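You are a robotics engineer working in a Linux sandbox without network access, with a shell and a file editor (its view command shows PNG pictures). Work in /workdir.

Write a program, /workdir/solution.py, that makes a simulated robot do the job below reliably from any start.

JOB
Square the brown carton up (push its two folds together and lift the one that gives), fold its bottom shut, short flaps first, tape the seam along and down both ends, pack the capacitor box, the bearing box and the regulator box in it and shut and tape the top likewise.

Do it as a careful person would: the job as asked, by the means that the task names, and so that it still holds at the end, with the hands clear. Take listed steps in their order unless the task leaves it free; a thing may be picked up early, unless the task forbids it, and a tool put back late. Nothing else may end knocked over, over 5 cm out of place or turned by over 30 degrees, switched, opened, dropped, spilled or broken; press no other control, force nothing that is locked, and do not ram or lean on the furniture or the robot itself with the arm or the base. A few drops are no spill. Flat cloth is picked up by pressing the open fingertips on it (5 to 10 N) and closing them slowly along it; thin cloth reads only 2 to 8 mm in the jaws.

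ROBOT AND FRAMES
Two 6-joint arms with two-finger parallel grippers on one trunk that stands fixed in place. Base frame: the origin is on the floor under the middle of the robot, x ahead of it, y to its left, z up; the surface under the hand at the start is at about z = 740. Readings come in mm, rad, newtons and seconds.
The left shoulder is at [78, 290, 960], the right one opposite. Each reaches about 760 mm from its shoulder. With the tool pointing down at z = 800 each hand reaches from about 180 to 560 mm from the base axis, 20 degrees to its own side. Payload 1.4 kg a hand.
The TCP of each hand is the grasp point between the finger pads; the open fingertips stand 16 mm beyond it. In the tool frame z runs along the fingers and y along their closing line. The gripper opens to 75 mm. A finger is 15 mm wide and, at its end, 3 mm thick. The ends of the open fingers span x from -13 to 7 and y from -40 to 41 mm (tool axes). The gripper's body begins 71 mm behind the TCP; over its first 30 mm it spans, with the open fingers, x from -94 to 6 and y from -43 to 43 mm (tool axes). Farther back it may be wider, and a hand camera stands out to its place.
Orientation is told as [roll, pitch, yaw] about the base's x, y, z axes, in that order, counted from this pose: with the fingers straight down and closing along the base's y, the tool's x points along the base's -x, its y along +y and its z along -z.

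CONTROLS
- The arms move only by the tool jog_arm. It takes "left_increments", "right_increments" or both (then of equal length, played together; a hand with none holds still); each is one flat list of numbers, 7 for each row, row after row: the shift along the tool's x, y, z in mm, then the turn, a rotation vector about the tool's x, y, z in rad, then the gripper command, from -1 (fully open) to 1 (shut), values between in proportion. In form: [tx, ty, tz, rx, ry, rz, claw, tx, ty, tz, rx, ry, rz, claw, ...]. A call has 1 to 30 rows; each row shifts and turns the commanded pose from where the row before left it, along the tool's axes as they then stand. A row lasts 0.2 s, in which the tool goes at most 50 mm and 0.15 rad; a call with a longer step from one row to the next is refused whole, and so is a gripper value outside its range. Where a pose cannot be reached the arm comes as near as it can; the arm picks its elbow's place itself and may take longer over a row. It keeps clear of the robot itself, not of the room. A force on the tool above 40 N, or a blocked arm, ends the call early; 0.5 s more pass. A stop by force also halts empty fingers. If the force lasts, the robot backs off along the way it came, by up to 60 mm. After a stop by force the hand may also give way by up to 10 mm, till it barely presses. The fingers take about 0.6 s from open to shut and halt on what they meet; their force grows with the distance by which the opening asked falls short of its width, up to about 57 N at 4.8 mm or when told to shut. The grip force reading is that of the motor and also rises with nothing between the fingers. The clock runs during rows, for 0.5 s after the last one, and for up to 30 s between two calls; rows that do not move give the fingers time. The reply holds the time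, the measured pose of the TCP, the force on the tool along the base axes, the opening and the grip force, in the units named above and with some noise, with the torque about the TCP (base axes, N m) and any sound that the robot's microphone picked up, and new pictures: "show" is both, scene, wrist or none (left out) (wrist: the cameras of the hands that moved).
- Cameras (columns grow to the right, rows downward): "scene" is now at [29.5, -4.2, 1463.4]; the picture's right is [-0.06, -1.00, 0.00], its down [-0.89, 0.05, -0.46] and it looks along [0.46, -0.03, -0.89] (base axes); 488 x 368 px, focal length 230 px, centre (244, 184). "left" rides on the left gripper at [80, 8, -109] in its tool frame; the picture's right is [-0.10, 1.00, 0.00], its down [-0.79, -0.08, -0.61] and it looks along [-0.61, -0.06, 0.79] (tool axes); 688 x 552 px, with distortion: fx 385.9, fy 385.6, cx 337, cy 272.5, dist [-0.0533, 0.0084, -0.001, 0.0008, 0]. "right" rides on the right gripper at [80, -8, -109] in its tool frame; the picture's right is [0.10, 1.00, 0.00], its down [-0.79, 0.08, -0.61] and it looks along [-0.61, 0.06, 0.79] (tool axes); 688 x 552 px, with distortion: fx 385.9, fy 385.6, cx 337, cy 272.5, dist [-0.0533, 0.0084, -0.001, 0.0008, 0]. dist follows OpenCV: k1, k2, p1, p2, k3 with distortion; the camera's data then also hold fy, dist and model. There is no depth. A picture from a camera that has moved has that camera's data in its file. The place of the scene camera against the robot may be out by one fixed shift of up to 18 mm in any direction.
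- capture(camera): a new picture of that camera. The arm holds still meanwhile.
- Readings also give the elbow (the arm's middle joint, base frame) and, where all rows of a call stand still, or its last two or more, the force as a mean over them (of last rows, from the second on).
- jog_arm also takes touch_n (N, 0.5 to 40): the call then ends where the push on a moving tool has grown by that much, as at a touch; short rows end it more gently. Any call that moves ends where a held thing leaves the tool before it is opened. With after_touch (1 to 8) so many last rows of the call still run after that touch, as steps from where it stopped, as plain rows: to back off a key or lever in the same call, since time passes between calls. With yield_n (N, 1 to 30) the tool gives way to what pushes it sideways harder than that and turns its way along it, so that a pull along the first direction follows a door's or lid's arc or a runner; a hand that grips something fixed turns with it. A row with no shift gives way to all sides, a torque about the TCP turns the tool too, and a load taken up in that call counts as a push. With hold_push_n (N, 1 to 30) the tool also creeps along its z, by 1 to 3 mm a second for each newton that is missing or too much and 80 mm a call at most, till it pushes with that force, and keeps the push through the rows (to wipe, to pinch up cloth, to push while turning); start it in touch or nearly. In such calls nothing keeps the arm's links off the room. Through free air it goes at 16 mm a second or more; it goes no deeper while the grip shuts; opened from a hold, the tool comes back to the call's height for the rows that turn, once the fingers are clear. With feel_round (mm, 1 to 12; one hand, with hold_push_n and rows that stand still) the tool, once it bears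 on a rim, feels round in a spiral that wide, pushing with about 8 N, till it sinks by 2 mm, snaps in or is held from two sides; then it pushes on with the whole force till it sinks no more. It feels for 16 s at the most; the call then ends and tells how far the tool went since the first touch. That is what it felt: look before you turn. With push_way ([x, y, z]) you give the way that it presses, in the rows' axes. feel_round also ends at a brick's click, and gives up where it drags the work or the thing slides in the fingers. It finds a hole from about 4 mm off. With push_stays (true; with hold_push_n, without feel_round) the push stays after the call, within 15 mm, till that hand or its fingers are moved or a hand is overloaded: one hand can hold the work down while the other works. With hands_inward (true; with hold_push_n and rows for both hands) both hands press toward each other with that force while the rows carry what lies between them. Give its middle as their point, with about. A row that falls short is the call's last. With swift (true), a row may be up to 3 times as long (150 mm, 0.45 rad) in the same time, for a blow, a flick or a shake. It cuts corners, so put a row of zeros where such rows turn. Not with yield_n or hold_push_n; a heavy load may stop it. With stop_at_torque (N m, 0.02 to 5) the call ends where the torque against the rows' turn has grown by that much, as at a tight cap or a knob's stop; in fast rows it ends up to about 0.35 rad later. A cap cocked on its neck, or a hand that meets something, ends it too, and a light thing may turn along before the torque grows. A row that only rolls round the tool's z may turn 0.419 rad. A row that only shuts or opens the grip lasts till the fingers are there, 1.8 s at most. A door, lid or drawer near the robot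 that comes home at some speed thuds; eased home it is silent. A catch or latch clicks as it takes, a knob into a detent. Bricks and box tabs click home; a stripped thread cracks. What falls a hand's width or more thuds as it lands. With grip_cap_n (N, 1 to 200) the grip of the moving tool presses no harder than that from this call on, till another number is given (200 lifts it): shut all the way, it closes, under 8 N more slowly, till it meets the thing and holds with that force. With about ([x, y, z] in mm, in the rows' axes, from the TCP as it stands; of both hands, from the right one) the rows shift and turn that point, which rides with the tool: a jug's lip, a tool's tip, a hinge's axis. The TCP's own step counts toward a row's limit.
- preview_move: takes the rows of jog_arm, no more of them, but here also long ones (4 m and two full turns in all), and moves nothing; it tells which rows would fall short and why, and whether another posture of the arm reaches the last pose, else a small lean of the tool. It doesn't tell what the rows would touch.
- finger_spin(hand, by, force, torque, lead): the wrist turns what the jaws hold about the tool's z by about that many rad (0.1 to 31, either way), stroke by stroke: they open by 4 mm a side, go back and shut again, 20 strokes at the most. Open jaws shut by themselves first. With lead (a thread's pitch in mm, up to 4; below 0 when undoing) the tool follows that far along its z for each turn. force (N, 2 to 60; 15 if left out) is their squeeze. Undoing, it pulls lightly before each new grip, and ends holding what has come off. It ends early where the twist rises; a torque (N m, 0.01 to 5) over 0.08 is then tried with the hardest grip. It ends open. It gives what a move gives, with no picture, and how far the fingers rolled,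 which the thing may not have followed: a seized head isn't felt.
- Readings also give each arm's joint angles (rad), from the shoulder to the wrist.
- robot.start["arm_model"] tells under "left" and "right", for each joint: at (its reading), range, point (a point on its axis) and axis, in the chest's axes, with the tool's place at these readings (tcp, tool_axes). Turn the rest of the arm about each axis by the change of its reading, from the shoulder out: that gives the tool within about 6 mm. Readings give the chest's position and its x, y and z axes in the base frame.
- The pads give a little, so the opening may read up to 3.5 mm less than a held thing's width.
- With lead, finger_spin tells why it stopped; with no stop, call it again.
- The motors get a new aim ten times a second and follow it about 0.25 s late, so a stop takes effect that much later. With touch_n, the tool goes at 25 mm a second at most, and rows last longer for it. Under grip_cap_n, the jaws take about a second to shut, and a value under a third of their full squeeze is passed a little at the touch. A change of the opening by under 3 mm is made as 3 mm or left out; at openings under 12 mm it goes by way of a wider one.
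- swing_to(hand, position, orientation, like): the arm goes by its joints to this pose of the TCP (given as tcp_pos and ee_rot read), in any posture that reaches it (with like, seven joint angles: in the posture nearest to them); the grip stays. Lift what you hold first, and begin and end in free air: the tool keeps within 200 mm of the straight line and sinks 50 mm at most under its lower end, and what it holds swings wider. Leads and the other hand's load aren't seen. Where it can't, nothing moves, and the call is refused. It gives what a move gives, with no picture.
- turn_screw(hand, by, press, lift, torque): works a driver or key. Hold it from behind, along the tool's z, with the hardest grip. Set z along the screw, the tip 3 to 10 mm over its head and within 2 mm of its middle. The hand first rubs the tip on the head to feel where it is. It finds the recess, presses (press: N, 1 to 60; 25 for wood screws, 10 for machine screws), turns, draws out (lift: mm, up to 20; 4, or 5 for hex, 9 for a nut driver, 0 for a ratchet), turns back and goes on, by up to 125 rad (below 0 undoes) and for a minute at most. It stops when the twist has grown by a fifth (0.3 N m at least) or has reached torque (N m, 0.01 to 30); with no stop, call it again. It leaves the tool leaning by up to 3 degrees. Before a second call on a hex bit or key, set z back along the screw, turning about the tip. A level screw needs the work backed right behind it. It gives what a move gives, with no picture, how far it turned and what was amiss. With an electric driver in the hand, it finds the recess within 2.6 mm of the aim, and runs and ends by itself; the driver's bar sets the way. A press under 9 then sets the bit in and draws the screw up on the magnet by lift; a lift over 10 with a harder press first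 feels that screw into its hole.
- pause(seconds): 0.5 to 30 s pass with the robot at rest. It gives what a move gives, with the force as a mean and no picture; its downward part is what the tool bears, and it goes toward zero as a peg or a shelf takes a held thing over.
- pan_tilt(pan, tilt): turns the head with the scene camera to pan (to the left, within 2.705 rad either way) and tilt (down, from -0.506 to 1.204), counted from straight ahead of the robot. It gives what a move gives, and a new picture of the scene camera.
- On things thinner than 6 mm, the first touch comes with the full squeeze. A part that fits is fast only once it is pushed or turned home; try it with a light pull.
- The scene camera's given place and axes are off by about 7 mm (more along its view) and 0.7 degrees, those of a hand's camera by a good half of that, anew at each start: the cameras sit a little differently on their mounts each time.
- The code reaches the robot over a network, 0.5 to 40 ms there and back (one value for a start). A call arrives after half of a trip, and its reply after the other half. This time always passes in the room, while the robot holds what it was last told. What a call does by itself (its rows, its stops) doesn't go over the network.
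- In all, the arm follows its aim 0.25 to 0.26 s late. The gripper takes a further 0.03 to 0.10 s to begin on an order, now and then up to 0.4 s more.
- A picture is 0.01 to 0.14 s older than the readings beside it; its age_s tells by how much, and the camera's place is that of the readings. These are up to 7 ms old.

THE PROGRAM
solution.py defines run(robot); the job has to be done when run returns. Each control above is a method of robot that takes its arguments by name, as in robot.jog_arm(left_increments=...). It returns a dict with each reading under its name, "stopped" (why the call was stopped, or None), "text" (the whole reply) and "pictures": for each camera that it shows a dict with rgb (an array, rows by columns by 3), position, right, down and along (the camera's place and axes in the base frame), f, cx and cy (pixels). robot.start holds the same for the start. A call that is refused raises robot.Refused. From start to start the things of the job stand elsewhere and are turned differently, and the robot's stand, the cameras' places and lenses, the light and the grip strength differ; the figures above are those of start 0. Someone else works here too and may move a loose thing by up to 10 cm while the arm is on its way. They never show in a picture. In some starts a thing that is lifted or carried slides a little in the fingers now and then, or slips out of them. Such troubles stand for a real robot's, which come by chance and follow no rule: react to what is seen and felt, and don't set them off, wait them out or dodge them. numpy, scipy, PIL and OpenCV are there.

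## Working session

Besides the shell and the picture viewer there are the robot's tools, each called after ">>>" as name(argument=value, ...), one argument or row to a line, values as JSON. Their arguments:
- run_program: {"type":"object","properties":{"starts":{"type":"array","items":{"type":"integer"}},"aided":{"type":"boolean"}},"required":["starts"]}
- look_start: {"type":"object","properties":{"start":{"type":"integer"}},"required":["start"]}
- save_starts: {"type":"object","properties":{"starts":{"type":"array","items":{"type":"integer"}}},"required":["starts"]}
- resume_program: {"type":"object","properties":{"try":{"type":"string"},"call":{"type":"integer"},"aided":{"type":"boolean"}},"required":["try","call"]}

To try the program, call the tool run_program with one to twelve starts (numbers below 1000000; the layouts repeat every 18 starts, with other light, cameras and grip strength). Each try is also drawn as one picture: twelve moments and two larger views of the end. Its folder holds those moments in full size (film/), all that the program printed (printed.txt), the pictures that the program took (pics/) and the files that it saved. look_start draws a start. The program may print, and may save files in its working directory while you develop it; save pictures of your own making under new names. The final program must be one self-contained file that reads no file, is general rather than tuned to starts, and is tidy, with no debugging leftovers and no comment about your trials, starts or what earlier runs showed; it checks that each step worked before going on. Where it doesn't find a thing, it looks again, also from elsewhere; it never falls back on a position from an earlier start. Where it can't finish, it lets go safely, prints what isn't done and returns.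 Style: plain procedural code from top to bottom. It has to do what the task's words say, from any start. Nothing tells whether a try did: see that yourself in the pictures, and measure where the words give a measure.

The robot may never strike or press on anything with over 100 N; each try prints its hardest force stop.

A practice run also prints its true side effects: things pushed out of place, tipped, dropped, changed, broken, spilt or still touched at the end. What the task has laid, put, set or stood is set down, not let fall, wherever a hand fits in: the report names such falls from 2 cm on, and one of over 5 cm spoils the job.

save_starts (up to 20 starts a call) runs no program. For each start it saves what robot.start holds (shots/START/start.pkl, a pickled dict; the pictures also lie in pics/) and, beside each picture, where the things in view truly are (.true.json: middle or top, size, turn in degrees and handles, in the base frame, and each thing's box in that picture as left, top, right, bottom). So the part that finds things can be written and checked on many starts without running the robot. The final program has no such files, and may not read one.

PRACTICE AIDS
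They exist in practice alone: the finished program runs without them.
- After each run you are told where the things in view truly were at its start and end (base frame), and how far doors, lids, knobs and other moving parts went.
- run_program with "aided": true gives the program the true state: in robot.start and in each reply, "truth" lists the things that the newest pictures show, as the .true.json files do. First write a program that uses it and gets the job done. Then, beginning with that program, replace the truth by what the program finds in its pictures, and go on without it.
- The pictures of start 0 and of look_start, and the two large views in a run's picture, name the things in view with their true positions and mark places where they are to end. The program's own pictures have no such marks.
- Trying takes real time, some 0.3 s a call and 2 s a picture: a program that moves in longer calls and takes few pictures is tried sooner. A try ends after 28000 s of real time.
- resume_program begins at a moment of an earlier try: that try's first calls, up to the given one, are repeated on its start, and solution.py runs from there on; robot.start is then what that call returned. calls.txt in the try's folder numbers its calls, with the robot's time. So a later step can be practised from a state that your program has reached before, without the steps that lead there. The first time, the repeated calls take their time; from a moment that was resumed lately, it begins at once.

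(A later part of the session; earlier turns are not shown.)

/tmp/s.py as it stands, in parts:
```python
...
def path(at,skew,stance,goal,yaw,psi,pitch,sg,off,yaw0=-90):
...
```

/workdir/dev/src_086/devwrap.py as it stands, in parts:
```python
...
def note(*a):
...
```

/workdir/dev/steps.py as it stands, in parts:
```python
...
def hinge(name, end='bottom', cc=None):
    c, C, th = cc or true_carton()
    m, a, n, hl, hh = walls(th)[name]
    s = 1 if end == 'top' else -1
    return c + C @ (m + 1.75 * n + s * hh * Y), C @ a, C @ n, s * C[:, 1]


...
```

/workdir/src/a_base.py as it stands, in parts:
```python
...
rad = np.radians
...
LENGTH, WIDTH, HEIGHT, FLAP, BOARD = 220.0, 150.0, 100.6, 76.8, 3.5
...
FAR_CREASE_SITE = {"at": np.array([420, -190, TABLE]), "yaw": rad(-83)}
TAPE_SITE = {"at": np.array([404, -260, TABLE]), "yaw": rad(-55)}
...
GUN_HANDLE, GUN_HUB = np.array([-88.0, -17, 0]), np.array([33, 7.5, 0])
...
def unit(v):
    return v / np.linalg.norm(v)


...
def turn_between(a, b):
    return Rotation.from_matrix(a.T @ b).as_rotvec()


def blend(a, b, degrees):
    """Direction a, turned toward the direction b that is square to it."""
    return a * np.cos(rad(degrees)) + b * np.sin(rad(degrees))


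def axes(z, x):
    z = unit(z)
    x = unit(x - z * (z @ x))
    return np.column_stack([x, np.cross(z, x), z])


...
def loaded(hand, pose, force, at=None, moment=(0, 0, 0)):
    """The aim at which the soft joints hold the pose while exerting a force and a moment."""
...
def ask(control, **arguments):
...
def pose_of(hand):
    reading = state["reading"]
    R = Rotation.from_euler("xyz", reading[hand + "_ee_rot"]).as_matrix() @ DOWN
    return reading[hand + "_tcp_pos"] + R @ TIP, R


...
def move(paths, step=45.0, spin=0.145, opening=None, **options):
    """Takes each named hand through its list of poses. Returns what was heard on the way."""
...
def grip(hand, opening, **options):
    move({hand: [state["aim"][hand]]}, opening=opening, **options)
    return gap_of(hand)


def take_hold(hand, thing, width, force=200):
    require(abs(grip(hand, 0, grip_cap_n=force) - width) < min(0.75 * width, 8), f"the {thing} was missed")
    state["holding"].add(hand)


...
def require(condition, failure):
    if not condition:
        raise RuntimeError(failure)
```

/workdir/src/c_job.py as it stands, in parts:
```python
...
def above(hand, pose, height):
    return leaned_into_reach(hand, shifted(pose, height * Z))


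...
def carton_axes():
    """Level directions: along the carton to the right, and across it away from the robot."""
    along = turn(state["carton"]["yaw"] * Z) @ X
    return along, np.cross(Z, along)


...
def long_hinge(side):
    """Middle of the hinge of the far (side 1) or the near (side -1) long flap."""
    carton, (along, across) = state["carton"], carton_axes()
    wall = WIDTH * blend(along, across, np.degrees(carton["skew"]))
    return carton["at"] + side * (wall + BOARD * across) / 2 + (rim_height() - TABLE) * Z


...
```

```bash
cd /workdir/src; ./sub c_job.py <<'E'
            tip = place + t * (shift + 12 * unit(shift)) + swing @ G @ GUN_HANDLE - 13 * Z
...
(1, 1, 0))))
===>
            handle = place + t * (shift + 12 * unit(shift)) + swing @ G @ GUN_HANDLE
            out = (handle - (60, -300, 0)) * (1, 1, 0)
            pointing = blend(-Z, unit(out), np.interp(np.linalg.norm(out), (460, 680), (0, 50)))
            path.append((handle + 15 * pointing, axes(pointing, way * swing @ G @ X * (1, 1, 0))))
=====
[above("right", path[0], 75)]}, opening=70)
===>
[above("right", path[0], 75)]}, opening=62)
=====
    move({"left": [hold, loaded("left", hold, -HOLD_DOWN * Z)]}, step=15)
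===>
    move({"left": [hold, loaded("left", hold, -13 * Z)]}, step=15)
=====
(0, HOLD_DOWN, 42)
===>
(0, 18, 42)
=====
    def pinch(angle, depth=19, radius=61):
===>
    def pinch(angle, depth, radius):
=====
    move({"left": [pinch(0)]}, step=20)
    take_hold("left", "long flap", BOARD)
...
    move({"left": [pinch(43, -40)]})
===>

    # Fingers that butt on the other flap's edge bend this one back up and take it nearer to its hinge.
    for hold in ((19, 58), (13, 48)):
        move({"left": [pinch(0, *hold)]}, step=20)
        take_hold("left", "long flap", BOARD)
        carton.update(FAR_CREASE_SITE if side > 0 else TAPE_SITE)
        move({"left": [pinch(0, *hold)]}, step=20, spin=0.08)
        along = carton_axes()[0]
        move({"left": [loaded("left", pinch(angle, *hold), -7 * Z, long_hinge(side) - 30 * along,
                              side * min(angle / 40, 0.35) * along) for angle in (0, 0, 10, 20, 35, 50, 65, 82)]},
             step=10, spin=0.1)
        note("rolled", np.degrees(turn_between(pinch(82, *hold)[1], pose_of("left")[1])))
        if np.linalg.norm(turn_between(pinch(82, *hold)[1], pose_of("left")[1])) < rad(9):
            ask("pause", seconds=6)
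            carton["flaps"][name] = 43.0
            move({"left": [pinch(65, *hold), pinch(43, *hold)]}, step=12)
            break
        move({"left": [pinch(angle, *hold) for angle in (50, 25, 0, -25, 0)]}, step=12)
        grip("left", 30)
    grip("left", 30)
    move({"left": [pinch(carton["flaps"][name], -40, 60)]})
    require(carton["flaps"][name], f"the {name} long flap did not fold")
E
./sub a_base.py <<'E'
BOX_GRIP, HOLD_DOWN = 10, 18
===>
BOX_GRIP = 10
E
cat /tmp/drop.py; sed -n '/^def shutting/,$p' c_job.py; ./mk | tail -3
```

```text
def gun_truth():
    t=DEV['all']['red tape gun']; return [t['centre'],t['yaw'],t['tilt'],'' if 'red tape gun' in DEV['truth'] else 'old']
for _n in ('tip_gun','shift_gun','roll_gun_over'):
    wrap(_n,lambda r,*a,_n=_n: log('   ',DEV['n'],_n,*gun_truth()))
def drops():
    rng=np.random.default_rng(int(abs(DEV['all']['red tape gun']['centre'][0])))
    state['carton'].update(at=WORK_PLACE)
    try:
      for i in range(N_DROPS):
        attempt(bring_gun,GUN_REST)
        global gun_rising
        full=gun_rising; k=rng.integers(5,13)
        gun_rising=lambda pose: full(pose)[:k]
        take_gun(); gun_rising=full
        grip('right',75); ask('pause',seconds=1); del state['gun in hand']; let_go()
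        log(DEV['n'],'dropped at',k,*gun_truth())
      attempt(return_gun)
    except RuntimeError as e: raise ValueError(e)
STEPS=[STEPS[0],('drops',drops)]; N_DROPS=6
def shutting(side):
    return [(f"fold the short flaps of the {side}", fold_short_flaps),
            (f"take the tape gun for the {side}", take_gun),
            (f"fold the far long flap of the {side}", crease_long_flap, "far"),
            (f"fold the near long flap of the {side}", crease_long_flap, "near"),
            (f"tape the {side}", tape_seam),
            (f"lay the tape gun down after the {side}", rest_gun),
            (f"slide the carton back after the {side}", slide_carton, TURNING_SITE)]


STEPS = [("find the things", survey),
         ("clear the work place", clear_work_place),
         ("square the carton up", square_up),
         ("stand the carton bottom up", stand_up, "inverted", WORK_PLACE - 110 * Y, -np.pi / 2),
         *shutting("bottom"),
         ("lay the carton on its side", lay_on_side),
         ("stand the carton upright", stand_up, "upright", WORK_PLACE, PACK_YAW),
         ("pack the capacitor box", pack_box, "capacitor box", 1),
         ("pack the bearing box", pack_box, "bearing box", -1),
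         ("pack the regulator box", pack_box, "regulator box", 0),
         *shutting("top"),
         ("put the tape gun back", return_gun)]


def let_go():
    """Takes the load off the arms and draws them clear. A box is set down; the tape gun stays in the hand."""
    for hand, thing in (("right", "gun in hand"), ("left", "box in hand")):
        if gap_of(hand) < 1 or thing not in state:
            state.pop(thing, None)
            state["holding"].discard(hand)
    if "right" in state["holding"]:
        move({"right": [carrying_gun(shifted(pose_of("right"), height * Z)) for height in (0, 50)]})
        withdraw_gun()
    free = {hand: pose_of(hand) for hand in ("right", "left") if hand not in state["holding"]}
    move(together(free))
    for hand, pose in free.items():
        grip(hand, min(75, gap_of(hand) + 12), grip_cap_n=200)
        move({hand: [above(hand, shifted(pose, -30 * pose[1][:, 2]), 50)]})
        grip(hand, 75)
        step_aside(hand)
    if "left" in state["holding"]:
        move({"left": [above("left", pose_of("left"), TABLE + 230 - pose_of("left")[0][2])]})
        step_aside("left")
        stock_box()
        step_aside("left")


def attempt(step, *arguments):
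    """Tries a step up to three times, and lets go before each new try."""
    for left in reversed(range(3)):
        try:
            return step(*arguments)
        except RuntimeError as trouble:
            note("!!", trouble)
            if not left:
                raise
            if step is not let_go:
                attempt(let_go)


def begin(robot):
    state.clear()
    state.update(robot=robot, reading={name: value for name, value in robot.start.items() if name != "pictures"})
    state.update(aim={hand: pose_of(hand) for hand in SIDE}, opening={hand: 75.0 for hand in SIDE}, holding=set(), astray=set())
    state.update(head=None, mounts={}, white={}, packed=[], handled=set())
    state["bare table"] = vec(*itertools.product(range(280, 570, 10), range(-620, 330, 10), [TABLE]))
    state["carton"] = dict(stance="lying", yaw=-np.pi / 2, skew=rad(2), floor=False, flaps=dict.fromkeys(SHUT, 0.0))
tape the top/upr {'reach': (1, 398, 'right[ 1.4  0.8  2.7 -1.5  2.6 -0.6]'), 'pole': (-18, 398, 'right'), 'table': (-107, 414, 'right'), 'leaf': (-28, 429, 'gun'), 'arms': (19, 418, '(46, 109)')}
slide the carton back after the top/upr {'leaf': (24, 448, 'right')}
dry end 456 calls 793 s 
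```

>>> run_program(
  starts=[51,54,55,62,63,64],
  aided=true,
)

```text
start 51: the program ran to its end; ended at 919 s after 602 calls; force stops 0; side effects: none; picture: runs/088_start51/film.png
truly, at the start (base frame, mm): brown carton middle [350.0, 5.0, 742.0], turned -85.0 degrees; capacitor box middle [532.0, 264.0, 758.0], turned 0.0 degrees; brown carton inside top [306.0, 2.0, 818.0], turned -85.0 degrees; bearing box middle [614.0, 100.0, 754.0], turned 90.0 degrees; regulator box middle [438.0, 223.0, 762.0], turned 109.0 degrees; brown carton back wall middle [362.0, -144.0, 751.0], turned to 178.0 degrees (shut 90.0, open 0.0); brown carton back bottom flap middle [274.0, -151.0, 751.0], turned to 0.0 degrees (shut 90.0, open 0.0); brown carton front bottom flap middle [262.0, -2.0, 742.0], turned to 0.0 degrees (shut 90.0, open 0.0); brown carton back top flap middle [451.0, -137.0, 751.0], turned to 0.0 degrees (shut 90.0, open 0.0); brown carton left wall middle [348.0, 40.0, 748.0], turned to 2.0 degrees (shut 90.0, open 0.0); brown carton left bottom flap middle [263.0, 33.0, 748.0], turned to 0.0 degrees (shut 90.0, open 0.0); brown carton front top flap middle [439.0, 12.0, 742.0], turned to 0.0 degrees (shut 90.0, open 0.0); brown carton left top flap middle [432.0, 47.0, 748.0], turned to 0.0 degrees (shut 90.0, open 0.0)
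truly, at the end (base frame, mm): regulator box middle [435.0, -65.0, 768.0], turned 91.0 degrees; red tape gun middle [524.0, -501.0, 769.0], turned 28.0 degrees; brown carton left wall middle [424.0, 41.0, 792.0], turned to 87.4 degrees (shut 90.0, open 0.0); brown carton left top flap middle [427.0, 3.0, 836.0], turned to 94.8 degrees (shut 90.0, open 0.0)
truly, parts that move: brown carton back wall turns from 90 (shut) to 0 (open) degrees: 178 at the start, 45 to 178 on the way, 92.6 at the end; brown carton back bottom flap turns from 90 (shut) to 0 (open) degrees: 0 at the start, -6 to 90.5 on the way, 90.2 at the end; brown carton front bottom flap turns from 90 (shut) to 0 (open) degrees: 0 at the start, -8.7 to 90.1 on the way, 90 at the end; brown carton back top flap turns from 90 (shut) to 0 (open) degrees: 0 at the start, -6.6 to 90.4 on the way, 90.4 at the end; brown carton left wall turns from 90 (shut) to 0 (open) degrees: 2 at the start, 2 to 135 on the way, 87.4 at the end; brown carton left bottom flap turns from 90 (shut) to 0 (open) degrees: 0 at the start, 0 to 172 on the way, 89.8 at the end; brown carton front top flap turns from 90 (shut) to 0 (open) degrees: 0 at the start, -6 to 90.5 on the way, 90.4 at the end; brown carton left top flap turns from 90 (shut) to 0 (open) degrees: 0 at the start, 0 to 172 on the way, 94.8 at the end

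start 54: the program ran to its end; ended at 713 s after 478 calls; force stops 0; side effects: pk gun is still touched; picture: runs/088_start54/film.png
truly, at the start (base frame, mm): brown carton middle [332.0, -89.0, 742.0], turned -85.0 degrees; capacitor box middle [369.0, 84.0, 758.0], turned -72.0 degrees; brown carton inside top [288.0, -93.0, 818.0], turned -85.0 degrees; bearing box middle [536.0, 183.0, 754.0], turned 44.0 degrees; regulator box middle [416.0, 187.0, 762.0], turned 102.0 degrees; brown carton front bottom flap middle [244.0, -97.0, 742.0], turned to 0.0 degrees (shut 90.0, open 0.0); brown carton left wall middle [329.0, -54.0, 748.0], turned to 2.0 degrees (shut 90.0, open 0.0); brown carton left bottom flap middle [245.0, -62.0, 748.0], turned to 0.0 degrees (shut 90.0, open 0.0); brown carton back wall middle [346.0, -238.0, 751.0], turned to 178.0 degrees (shut 90.0, open 0.0); brown carton back bottom flap middle [257.0, -246.0, 751.0], turned to 0.0 degrees (shut 90.0, open 0.0); brown carton front top flap middle [421.0, -81.0, 742.0], turned to 0.0 degrees (shut 90.0, open 0.0); brown carton left top flap middle [414.0, -46.0, 748.0], turned to 0.0 degrees (shut 90.0, open 0.0); brown carton back top flap middle [434.0, -230.0, 751.0], turned to 0.0 degrees (shut 90.0, open 0.0); red tape gun middle [426.0, -434.0, 769.0], turned 14.0 degrees
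truly, at the end (base frame, mm): brown carton middle [486.0, -220.0, 792.0], turned -61.0 degrees; capacitor box middle [464.0, -228.0, 763.0], turned -59.0 degrees; regulator box middle [419.0, -255.0, 768.0], turned 127.0 degrees; red tape gun middle [462.0, -536.0, 947.0], turned 18.0 degrees; brown carton left wall middle [366.0, -162.0, 792.0], turned to 87.4 degrees (shut 90.0, open 0.0); brown carton left top flap middle [386.0, -195.0, 836.0], turned to 95.3 degrees (shut 90.0, open 0.0); brown carton back wall middle [355.0, -300.0, 792.0], turned to 92.6 degrees (shut 90.0, open 0.0); brown carton back top flap middle [355.0, -300.0, 881.0], turned to -0.1 degrees (shut 90.0, open 0.0); brown carton front top flap middle [463.0, -232.0, 871.0], turned to 42.5 degrees (shut 90.0, open 0.0); brown carton right top flap middle [455.0, -325.0, 836.0], turned to 94.5 degrees (shut 90.0, open 0.0); brown carton right bottom flap middle [455.0, -325.0, 745.0], turned to 89.7 degrees (shut 90.0, open 0.0); carton leaflet middle [723.0, -225.0, 873.0], turned -96.0 degrees
truly, parts that move: brown carton front bottom flap turns from 90 (shut) to 0 (open) degrees: 0 at the start, -5.7 to 90.3 on the way, 90.1 at the end; brown carton left wall turns from 90 (shut) to 0 (open) degrees: 2 at the start, 2 to 135 on the way, 87.4 at the end; brown carton left bottom flap turns from 90 (shut) to 0 (open) degrees: 0 at the start, 0 to 172 on the way, 89.8 at the end; brown carton back wall turns from 90 (shut) to 0 (open) degrees: 178 at the start, 45 to 178 on the way, 92.6 at the end; brown carton back bottom flap turns from 90 (shut) to 0 (open) degrees: 0 at the start, -6.1 to 90.4 on the way, 90.1 at the end; brown carton front top flap turns from 90 (shut) to 0 (open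) degrees: 0 at the start, -6.1 to 81.6 on the way, 42.5 at the end; brown carton left top flap turns from 90 (shut) to 0 (open) degrees: 0 at the start, 0 to 172 on the way, 95.3 at the end; brown carton back top flap turns from 90 (shut) to 0 (open) degrees: 0 at the start, -6 to 8.2 on the way, -0.1 at the end

start 55: the program ran to its end; ended at 839 s after 565 calls; force stops 0; side effects: none; picture: runs/088_start55/film.png
truly, at the start (base frame, mm): brown carton middle [445.0, -152.0, 742.0], turned -88.0 degrees; capacitor box middle [353.0, 257.0, 758.0], turned 151.0 degrees; brown carton inside top [401.0, -153.0, 818.0], turned -88.0 degrees; bearing box middle [486.0, 185.0, 754.0], turned -122.0 degrees; regulator box middle [378.0, 42.0, 762.0], turned 155.0 degrees; brown carton back bottom flap middle [361.0, -304.0, 751.0], turned to 0.0 degrees (shut 90.0, open 0.0); brown carton front bottom flap middle [356.0, -155.0, 742.0], turned to 0.0 degrees (shut 90.0, open 0.0); brown carton left bottom flap middle [359.0, -119.0, 748.0], turned to 0.0 degrees (shut 90.0, open 0.0); brown carton back wall middle [450.0, -301.0, 751.0], turned to 178.0 degrees (shut 90.0, open 0.0); brown carton left wall middle [444.0, -116.0, 748.0], turned to 2.0 degrees (shut 90.0, open 0.0); brown carton back top flap middle [539.0, -298.0, 751.0], turned to 0.0 degrees (shut 90.0, open 0.0); brown carton front top flap middle [534.0, -149.0, 742.0], turned to 0.0 degrees (shut 90.0, open 0.0); brown carton left top flap middle [529.0, -114.0, 748.0], turned to 0.0 degrees (shut 90.0, open 0.0); red tape gun middle [467.0, -522.0, 769.0], turned 9.0 degrees
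truly, at the end (base frame, mm): brown carton middle [523.0, -76.0, 792.0], turned -90.0 degrees; red tape gun middle [475.0, -525.0, 769.0], turned 12.0 degrees
truly, parts that move: brown carton back bottom flap turns from 90 (shut) to 0 (open) degrees: 0 at the start, -5.7 to 90 on the way, 90 at the end; brown carton front bottom flap turns from 90 (shut) to 0 (open) degrees: 0 at the start, -8.7 to 90.4 on the way, 90.1 at the end; brown carton left bottom flap turns from 90 (shut) to 0 (open) degrees: 0 at the start, 0 to 165.4 on the way, 89.7 at the end; brown carton back wall turns from 90 (shut) to 0 (open) degrees: 178 at the start, 45 to 178 on the way, 91.8 at the end; brown carton left wall turns from 90 (shut) to 0 (open) degrees: 2 at the start, 2 to 135 on the way, 88.2 at the end; brown carton back top flap turns from 90 (shut) to 0 (open) degrees: 0 at the start, -6.1 to 90.5 on the way, 90.4 at the end; brown carton front top flap turns from 90 (shut) to 0 (open) degrees: 0 at the start, -4.9 to 90 on the way, 90 at the end; brown carton left top flap turns from 90 (shut) to 0 (open) degrees: 0 at the start, 0 to 165.8 on the way, 91.3 at the end

start 62: the program ran to its end; ended at 923 s after 630 calls; force stops 0; side effects: pk gun is still touched; picture: runs/088_start62/film.png
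truly, at the start (base frame, mm): brown carton middle [539.0, -193.0, 742.0], turned -103.0 degrees; capacitor box middle [351.0, -29.0, 758.0], turned 142.0 degrees; brown carton inside top [496.0, -183.0, 818.0], turned -103.0 degrees; bearing box middle [372.0, 69.0, 754.0], turned 58.0 degrees; regulator box middle [543.0, 102.0, 762.0], turned -100.0 degrees; brown carton front bottom flap middle [453.0, -173.0, 742.0], turned to 0.0 degrees (shut 90.0, open 0.0); brown carton left bottom flap middle [464.0, -140.0, 748.0], turned to 0.0 degrees (shut 90.0, open 0.0); brown carton back bottom flap middle [418.0, -319.0, 751.0], turned to 0.0 degrees (shut 90.0, open 0.0); brown carton right bottom flap middle [414.0, -354.0, 744.0], turned to -0.0 degrees (shut 90.0, open 0.0); brown carton left wall middle [547.0, -159.0, 748.0], turned to 2.0 degrees (shut 90.0, open 0.0); brown carton back wall middle [505.0, -339.0, 751.0], turned to 178.0 degrees (shut 90.0, open 0.0); brown carton left top flap middle [630.0, -179.0, 748.0], turned to 0.0 degrees (shut 90.0, open 0.0); brown carton front top flap middle [626.0, -214.0, 742.0], turned to 0.0 degrees (shut 90.0, open 0.0); brown carton back top flap middle [591.0, -360.0, 751.0], turned to 0.0 degrees (shut 90.0, open 0.0)
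truly, at the end (base frame, mm): brown carton middle [476.0, -230.0, 792.0], turned -57.0 degrees; red tape gun middle [459.0, -535.0, 948.0], turned 132.0 degrees; brown carton right wall middle [476.0, -368.0, 792.0], turned to 87.7 degrees (shut 90.0, open 0.0); brown carton back top flap middle [383.0, -299.0, 843.0], turned to 90.4 degrees (shut 90.0, open 0.0); brown carton back wall middle [352.0, -320.0, 792.0], turned to 92.3 degrees (shut 90.0, open 0.0); brown carton front top flap middle [445.0, -251.0, 843.0], turned to 90.4 degrees (shut 90.0, open 0.0); brown carton left top flap middle [375.0, -213.0, 838.0], turned to 91.2 degrees (shut 90.0, open 0.0); brown carton left wall middle [352.0, -182.0, 792.0], turned to 87.7 degrees (shut 90.0, open 0.0)
truly, parts that move: brown carton front bottom flap turns from 90 (shut) to 0 (open) degrees: 0 at the start, -10.1 to 90.3 on the way, 90.1 at the end; brown carton left bottom flap turns from 90 (shut) to 0 (open) degrees: 0 at the start, 0 to 168.6 on the way, 89.8 at the end; brown carton back bottom flap turns from 90 (shut) to 0 (open) degrees: 0 at the start, -2.9 to 90 on the way, 89.9 at the end; brown carton right bottom flap turns from 90 (shut) to 0 (open) degrees: -0 at the start, -0.5 to 147.1 on the way, 89.7 at the end; brown carton left wall turns from 90 (shut) to 0 (open) degrees: 2 at the start, 2 to 135 on the way, 87.7 at the end; brown carton back wall turns from 90 (shut) to 0 (open) degrees: 178 at the start, 45 to 178 on the way, 92.3 at the end; brown carton left top flap turns from 90 (shut) to 0 (open) degrees: 0 at the start, -1.7 to 166.8 on the way, 91.2 at the end; brown carton front top flap turns from 90 (shut) to 0 (open) degrees: 0 at the start, -1.8 to 90.4 on the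 way, 90.4 at the end

start 63: the program ran to its end; ended at 1036 s after 691 calls; force stops 0; side effects: pk gun is still touched; picture: runs/088_start63/film.png
truly, at the start (base frame, mm): brown carton middle [476.0, -199.0, 742.0], turned -76.0 degrees; capacitor box middle [268.0, -6.0, 758.0], turned -163.0 degrees; brown carton inside top [433.0, -210.0, 818.0], turned -76.0 degrees; bearing box middle [277.0, -84.0, 754.0], turned -130.0 degrees; regulator box middle [531.0, 12.0, 762.0], turned -88.0 degrees; brown carton left bottom flap middle [385.0, -186.0, 748.0], turned to 0.0 degrees (shut 90.0, open 0.0); brown carton front bottom flap middle [390.0, -221.0, 742.0], turned to 0.0 degrees (shut 90.0, open 0.0); brown carton back bottom flap middle [428.0, -366.0, 751.0], turned to 0.0 degrees (shut 90.0, open 0.0); brown carton left wall middle [467.0, -165.0, 748.0], turned to 2.0 degrees (shut 90.0, open 0.0); brown carton back wall middle [514.0, -344.0, 751.0], turned to 178.0 degrees (shut 90.0, open 0.0); brown carton left top flap middle [550.0, -144.0, 748.0], turned to 0.0 degrees (shut 90.0, open 0.0); brown carton front top flap middle [562.0, -177.0, 742.0], turned to 0.0 degrees (shut 90.0, open 0.0); brown carton back top flap middle [600.0, -322.0, 751.0], turned to 0.0 degrees (shut 90.0, open 0.0)
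truly, at the end (base frame, mm): brown carton middle [478.0, -222.0, 792.0], turned -55.0 degrees; red tape gun middle [465.0, -534.0, 943.0], turned 52.0 degrees; brown carton right wall middle [480.0, -360.0, 792.0], turned to 87.4 degrees (shut 90.0, open 0.0); brown carton back top flap middle [386.0, -293.0, 843.0], turned to 90.3 degrees (shut 90.0, open 0.0); brown carton back wall middle [355.0, -315.0, 792.0], turned to 92.6 degrees (shut 90.0, open 0.0); brown carton front top flap middle [446.0, -244.0, 843.0], turned to 90.5 degrees (shut 90.0, open 0.0); brown carton left top flap middle [376.0, -207.0, 836.0], turned to 95.1 degrees (shut 90.0, open 0.0); brown carton left wall middle [353.0, -176.0, 792.0], turned to 87.4 degrees (shut 90.0, open 0.0)
truly, parts that move: brown carton left bottom flap turns from 90 (shut) to 0 (open) degrees: 0 at the start, 0 to 172 on the way, 89.7 at the end; brown carton front bottom flap turns from 90 (shut) to 0 (open) degrees: 0 at the start, -6.9 to 90.5 on the way, 90 at the end; brown carton back bottom flap turns from 90 (shut) to 0 (open) degrees: 0 at the start, -3.4 to 90.3 on the way, 90.2 at the end; brown carton left wall turns from 90 (shut) to 0 (open) degrees: 2 at the start, 2 to 135 on the way, 87.4 at the end; brown carton back wall turns from 90 (shut) to 0 (open) degrees: 178 at the start, 45 to 178 on the way, 92.6 at the end; brown carton left top flap turns from 90 (shut) to 0 (open) degrees: 0 at the start, 0 to 172 on the way, 95.1 at the end; brown carton front top flap turns from 90 (shut) to 0 (open) degrees: 0 at the start, -5 to 90.5 on the way, 90.5 at the end; brown carton back top flap turns from 90 (shut) to 0 (open) degrees: 0 at the start, -7.6 to 90.4 on the way, 90.3 at the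 end

start 64: the program ran to its end; ended at 1159 s after 787 calls; force stops 0; side effects: pk gun is still touched; picture: runs/088_start64/film.png
truly, at the start (base frame, mm): brown carton middle [290.0, -125.0, 742.0], turned -90.0 degrees; capacitor box middle [424.0, 26.0, 758.0], turned -12.0 degrees; brown carton inside top [245.0, -125.0, 818.0], turned -90.0 degrees; bearing box middle [283.0, 155.0, 754.0], turned -90.0 degrees; regulator box middle [427.0, 170.0, 762.0], turned -36.0 degrees; brown carton left bottom flap middle [205.0, -90.0, 748.0], turned to 0.0 degrees (shut 90.0, open 0.0); brown carton left wall middle [290.0, -90.0, 748.0], turned to 2.0 degrees (shut 90.0, open 0.0); brown carton front bottom flap middle [201.0, -125.0, 742.0], turned to 0.0 degrees (shut 90.0, open 0.0); brown carton left top flap middle [375.0, -90.0, 748.0], turned to 0.0 degrees (shut 90.0, open 0.0); brown carton front top flap middle [379.0, -125.0, 742.0], turned to 0.0 degrees (shut 90.0, open 0.0); brown carton back wall middle [290.0, -275.0, 751.0], turned to 178.0 degrees (shut 90.0, open 0.0); brown carton back bottom flap middle [201.0, -275.0, 751.0], turned to 0.0 degrees (shut 90.0, open 0.0); brown carton back top flap middle [379.0, -275.0, 751.0], turned to 0.0 degrees (shut 90.0, open 0.0)
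truly, at the end (base frame, mm): brown carton middle [478.0, -221.0, 792.0], turned -57.0 degrees; red tape gun middle [460.0, -544.0, 949.0], turned -34.0 degrees; brown carton right top flap middle [455.0, -329.0, 839.0], turned to 90.6 degrees (shut 90.0, open 0.0); brown carton right wall middle [478.0, -360.0, 792.0], turned to 87.4 degrees (shut 90.0, open 0.0); brown carton back top flap middle [386.0, -290.0, 843.0], turned to 90.3 degrees (shut 90.0, open 0.0); brown carton back wall middle [354.0, -311.0, 792.0], turned to 92.6 degrees (shut 90.0, open 0.0); brown carton front top flap middle [446.0, -242.0, 843.0], turned to 90.4 degrees (shut 90.0, open 0.0); brown carton left top flap middle [377.0, -204.0, 838.0], turned to 91.7 degrees (shut 90.0, open 0.0); brown carton left wall middle [354.0, -173.0, 792.0], turned to 87.4 degrees (shut 90.0, open 0.0); carton leaflet middle [671.0, -199.0, 873.0], turned -90.0 degrees
truly, parts that move: brown carton left bottom flap turns from 90 (shut) to 0 (open) degrees: 0 at the start, 0 to 172 on the way, 89.7 at the end; brown carton left wall turns from 90 (shut) to 0 (open) degrees: 2 at the start, 2 to 135 on the way, 87.4 at the end; brown carton front bottom flap turns from 90 (shut) to 0 (open) degrees: 0 at the start, -9.7 to 90.4 on the way, 90 at the end; brown carton left top flap turns from 90 (shut) to 0 (open) degrees: 0 at the start, 0 to 172 on the way, 91.7 at the end; brown carton front top flap turns from 90 (shut) to 0 (open) degrees: 0 at the start, -4.2 to 90.4 on the way, 90.4 at the end; brown carton back wall turns from 90 (shut) to 0 (open) degrees: 178 at the start, 45 to 178 on the way, 92.6 at the end; brown carton back bottom flap turns from 90 (shut) to 0 (open) degrees: 0 at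 the start, -4 to 90.4 on the way, 90.1 at the end; brown carton back top flap turns from 90 (shut) to 0 (open) degrees: 0 at the start, -8.5 to 90.4 on the way, 90.3 at the end
```

```bash
cd /workdir/src; ../s 088; python3 /tmp/st.py 88; grep -h 'rolled' ../runs/088*/log.txt | cut -d'|' -f1 | tr -d '\n'
```

```text
#### 088_start51
 316 tape [31 31 32 33 30 32 31 31 31 30 47 33 26] [409 -260]
 338 tape [0 -1 -1 -1 -3 -3 -2 -1 -0 0 14 -1 -6] [447 -67]
 ## 399 ['the left forearm leant on something, up to 4 N']
 ## 530 ['heard: rip, snap, rip']
 ## 569 ['heard: snap, rip, snap, rip, snap, rip, snap, rip']
 578 tape [31 30 31 30 28 27 28 31 28 31 32 21 20] [422 -264]
 592 == put the tape gun back t=904 real=1406 | w=87 tl=95 [428 -71 792] yaw -88
 602 == end t=919 real=1423 | w=87 tl=95 [428 -71 792] yaw -88
#### 088_start54
 252 tape [32 32 32 32 32 32 32 32 31 31 48 29 28] [404 -260]
 274 tape [1 -1 -2 -3 -1 -2 -1 -1 -1 1 22 -2 5] [434 -77]
 442 !! the long flap was missed | w=87 tf=42 tl=95 tr=94 [413 -189 792] yaw -85 cap [-5 -29 -57] -0/3 reg [-4 -24 -5] 5/3
 457 !! what was held slipped out of the fingers | w=87 tf=42 tl=95 tr=94 [421 -260 792] yaw -61 cap [-7 -29 -54] 2/3 reg [-5 -24 -1] 8/3
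 ## 464 ["left hand out of reach, approached as far as the arm can: row 1 (row 1: the arm would meet the robot's body; short by 10.0 mm and 0.035 rad)"]
 464 !! a move fell short | w=87 tf=42 tl=95 tr=94 [421 -260 792] yaw -61 cap [-7 -29 -54] 2/3 reg [-5 -24 -1] 8/3
 ## 471 ["left hand out of reach, approached as far as the arm can: row 1 (row 1: the arm would meet the robot's body; short by 23.0 mm and 0.105 rad)"]
 471 !! a move fell short | w=87 tf=42 tl=95 tr=94 [421 -260 792] yaw -61 cap [-7 -29 -54] 2/3 reg [-5 -24 -1] 8/3
 ## 478 ["left hand out of reach, approached as far as the arm can: row 1 (row 1: the arm would meet the robot's body; short by 23.0 mm and 0.105 rad)"]
 478 !! a move fell short | w=87 tf=42 tl=95 tr=94 [421 -260 792] yaw -61 cap [-7 -29 -54] 2/3 reg [-5 -24 -1] 8/3
require:319 < move:251 < let_go:1529 < attempt:1543 < attempt:1549 RuntimeError('a move fell short')
 478 failed | w=87 tf=42 tl=95 tr=94 [421 -260 792] yaw -61 cap [-7 -29 -54] 2/3 reg [-5 -24 -1] 8/3
#### 088_start55
 256 tape [31 31 32 34 31 32 32 32 32 29 34 32 28] [430 -269]
 278 tape [2 -3 -1 -2 0 0 1 -1 -2 0 2 9 12] [456 -81]
 326 !! what was held slipped out of the fingers | w=88 [367 -28 792] yaw -86 cap [2 -28 -42] 12/3
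 ## 494 ['heard: snap, rip']
 ## 533 ['heard: snap, rip']
 541 tape [33 32 31 30 31 33 31 29 32 32 31 26 24] [427 -261]
 555 == put the tape gun back t=824 real=1299
 565 == end t=839 real=1314
#### 088_start62
 231 tape [31 31 31 31 32 32 31 30 31 30 53 34 24] [389 -258]
 253 tape [1 -1 -1 -1 -1 -1 -1 -1 -1 0 -2 4 3] [450 -81]
 ## 444 ['heard: snap, rip']
 ## 477 ['heard: snap, rip, snap, rip']
 ## 480 ["right hand out of reach, approached as far as the arm can: row 1 (row 1: the arm would meet the robot's body; short by 6.0 mm and 0.0 rad)"]
 480 !! a move fell short | w=88 tb=90 tf=90 tl=91 tr=94 [407 -268 792] yaw -56
 ## 507 ['heard: snap, rip']
 ## 543 ['heard: snap, rip']
 ## 547 ["right hand out of reach, approached as far as the arm can: row 1 (row 1: the arm would meet the robot's body; short by 8.0 mm and 0.0 rad)"]
 547 !! a move fell short | w=88 tb=90 tf=90 [410 -272 792] yaw -56
 ## 575 ['heard: snap, rip']
 ## 610 ['heard: snap, rip, snap, rip']
 630 tape [32 30 30 30 31 30 30 30 30 29 30 21 6] [414 -275]
 630 !! the tape does not run from end to end | w=88 tb=90 tf=90 tl=91 [414 -275 792] yaw -56
require:319 < tape_seam:1428 < attempt:1543 RuntimeError('the tape does not run from end to end')
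 630 failed | w=88 tb=90 tf=90 tl=91 [414 -275 792] yaw -56
#### 088_start63
 234 tape [31 31 31 30 30 31 31 30 30 29 45 30 25] [417 -257]
 256 tape [-0 -1 -1 -1 -1 -1 -0 -1 -1 0 1 0 3] [451 -72]
 277 !! what was held slipped out of the fingers | w=87 [357 -6 792] yaw -87
 ## 471 ['heard: snap, rip']
 ## 505 ['heard: snap, rip']
 517 tape [31 29 30 30 29 29 29 29 30 29 30 21 23] [426 -260]
 517 !! the tape does not run from end to end | w=87 tb=90 tf=90 tl=95 tr=94 [426 -260 792] yaw -51
 ## 543 ['heard: snap, rip']
 ## 576 ['heard: snap, rip']
 589 tape [30 30 30 29 29 29 29 30 29 28 31 25 25] [439 -264]
 589 !! the tape does not run from end to end | w=87 tb=90 tf=90 tl=95 [439 -264 792] yaw -48
 ## 638 ['heard: snap, rip']
 ## 669 ['heard: snap, rip']
 691 tape [31 30 29 30 29 30 29 29 29 29 29 22 22] [416 -268]
 691 !! the tape does not run from end to end | w=87 tb=90 tf=90 tl=95 [416 -268 792] yaw -55
require:319 < tape_seam:1428 < attempt:1543 RuntimeError('the tape does not run from end to end')
 691 failed | w=87 tb=90 tf=90 tl=95 [416 -268 792] yaw -55
#### 088_start64
 247 tape [31 31 31 31 31 30 31 30 32 30 41 31 29] [441 -262]
 247 !! the tape does not run from end to end | w=88 bb=90 bf=90 bl=94 br=91 [441 -262 867] yaw -47
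 339 tape [31 31 30 32 31 31 31 31 30 30 38 30 27] [412 -264]
 361 tape [0 -1 -1 -2 -1 -2 -1 -1 -2 -0 5 6 4] [448 -73]
 ## 539 ["left hand out of reach, approached as far as the arm can: row 2 (row 2: the arm would meet the robot's body; short by 5.0 mm and 0.0 rad)"]
 539 !! a move fell short | w=88 tb=40 tf=46 tl=92 tr=91 [425 -259 792] yaw -50 cap [-7 -29 -56] 0/3 reg [-2 -24 -9] -5/3
 ## 569 ['heard: snap, rip']
 ## 600 ['heard: snap, rip']
 609 tape [32 29 29 29 29 30 29 30 30 30 29 28 27] [427 -261]
 609 !! the tape does not run from end to end | w=88 tb=90 tf=90 tl=92 tr=91 [427 -261 792] yaw -51
 ## 636 ['heard: snap, rip']
 ## 667 ['heard: snap, rip, snap, rip']
 693 tape [33 30 31 30 29 30 30 30 30 31 29 25 26] [445 -269]
 693 !! the tape does not run from end to end | w=87 tb=90 tf=90 tl=92 [445 -269 792] yaw -51
 ## 742 ['heard: snap, rip']
 ## 774 ['heard: snap, rip']
 787 tape [31 31 29 29 30 31 30 30 30 30 29 25 24] [416 -266]
 787 !! the tape does not run from end to end | w=87 tb=90 tf=90 tl=92 [416 -266 792] yaw -56
require:319 < tape_seam:1428 < attempt:1543 RuntimeError('the tape does not run from end to end')
 787 failed | w=87 tb=90 tf=90 tl=92 [416 -266 792] yaw -56
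088 51 268 corner    -    lat far   4/ -3 35:  -0/ -8 -52:   7/ -8 -68:   6/ -9 -102:   7/ -8 wall [-4, -2, 7, 7] snap []
088 51 528 corner    -    lat far   4/ -1 35:   2/ -7 -52:   7/ -5 -68:   8/ -6 -102:   7/ -6 wall [-3, 0, 3, 3] snap [530]
088 54 190 corner    -    lat far   7/ -3 35:   9/  7 -52:  11/ 11 -68:  17/ 14 -102:  10/  6 wall [-9, -3, 8, 6, 7, 12, 12] snap []
088 55 203 corner    -    lat far -10/  4 35: -11/ -2 -52:  -7/ -5 -68:  -8/  1 -102:  -8/ -1 wall [9, 5, 6, 6, 7] snap []
088 55 489 corner    -    lat far -11/  0 35: -10/ -1 -52:  -8/ -4 -68: -12/ -5 -102: -12/ -5 wall [2, -1, -2, -1] snap [494, 534, 535]
088 62 185 corner    -    lat far   4/ -0 35:   3/  7 -52:   3/ 10 -68:  12/ 10 -102:  -4/ -8 wall [-11, -10, -12, -3, -3] snap []
088 62 439 corner    -    lat far   2/ -2 35:   2/  2 -52:   2/  7 -68:  14/  8 -102:  -2/ -5 wall [-16, -11, -4, 1, 0] snap [444, 477]
088 62 504 corner    -    lat far   5/  1 35:   5/  6 -52:   4/  8 -68:  14/  9 -102:  -1/ -4 wall [-8, -5, 2, 8, 10, 9] snap [507, 508, 543]
088 62 571 corner    -    lat far   3/ -0 35:   3/  5 -52:   4/  8 -68:  14/  8 -102:  -3/ -6 wall [-9, -8, -1, 7, 5] snap [575, 610]
088 63 187 corner    -    lat far   1/ -1 35:   0/  2 -52:  -0/  2 -68:   9/ -0 -102:   8/ -4 wall [-6, -3, 0, -1] snap []
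088 63 466 corner    -    lat far  -1/ -1 35:  -2/  1 -52:  -1/  1 -68:  10/ -2 -102:  -3/-11 wall [-20, -7, -4, -12] snap [471, 505]
088 63 538 corner    -    lat far   0/ -2 35:  -3/ -2 -52:  -4/ -4 -68:   8/ -3 -102:  -8/-17 wall [-19, -11, -12, -21, -21] snap [543, 576]
088 63 633 corner    -    lat far   1/  0 35:  -0/  0 -52:  -2/ -1 -68:   9/ -3 -102: -11/-20 wall [-21, -21, -9, -6, -7, -6, -8] snap [638, 669]
088 64 185 corner    -    lat far   5/  2 35:   3/  3 -52:   1/  5 -68:  10/  8 -102:   3/  4 wall [-14, -10, 2, 3, 1] snap [239, 240, 241]
088 64 291 corner    -    lat far   3/  1 35:   3/  5 -52:   1/  6 -68:   7/  6 -102:  -3/ -5 wall [-8, -8, -6, -1, -1] snap []
088 64 564 corner    -    lat far   2/ -1 35:   4/  3 -52:   2/  6 -68:  11/  9 -102:  -1/ -1 wall [-13, -11, 1, 4, 4] snap [569, 600]
088 64 630 corner    -    lat far   1/ -1 35:   1/  4 -52:   1/  7 -68:  11/ 13 -102:  -5/ -2 wall [-12, -9, -2, 4, 1] snap [636, 667, 685, 686, 687]
088 64 737 corner    -    lat far   3/  1 35:   2/  3 -52:   3/  6 -68:  10/  6 -102:   2/  2 wall [-13, -7, -3, 3, 1] snap [742, 774]
  216 rolled [-0.5  0.6 -2.2]   227 rolled [ 1.3  1.8 -1. ]   499 rolled [-0.2 -0.2 -0.3]   510 rolled [ 1.2  2.2 -1.6]   161 rolled [0.2 0.5 0.8]   172 rolled [-0.9  0.6 -0.9]   433 rolled [ 0.7 -1.2  1.7]   174 rolled [ 1.8  0.8 -1.2]   185 rolled [-1.2 -0.  -0.7]   460 rolled [ 1.6  0.8 -0.9]   471 rolled [-1.4 -1.5 -1. ]   156 rolled [ 3.5  0.1 -1.4]   167 rolled [-2.6 -1.6 -1.6]   410 rolled [ 5.  -0.3 -1. ]   421 rolled [-3.  -3.1 -2. ]   158 rolled [0.  0.7 0.3]   169 rolled [-0.1  0.4 -0. ]   437 rolled [-0.  -0.3  0.5]   448 rolled [-0.1  0.2 -0.7]   156 rolled [ 1.3  1.6 -2.8]   167 rolled [-0.8  0.6 -1.7]   524 rolled [ 1.8  0.7 -2.2]   535 rolled [-0.7 -1.7 -1.6] 
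```

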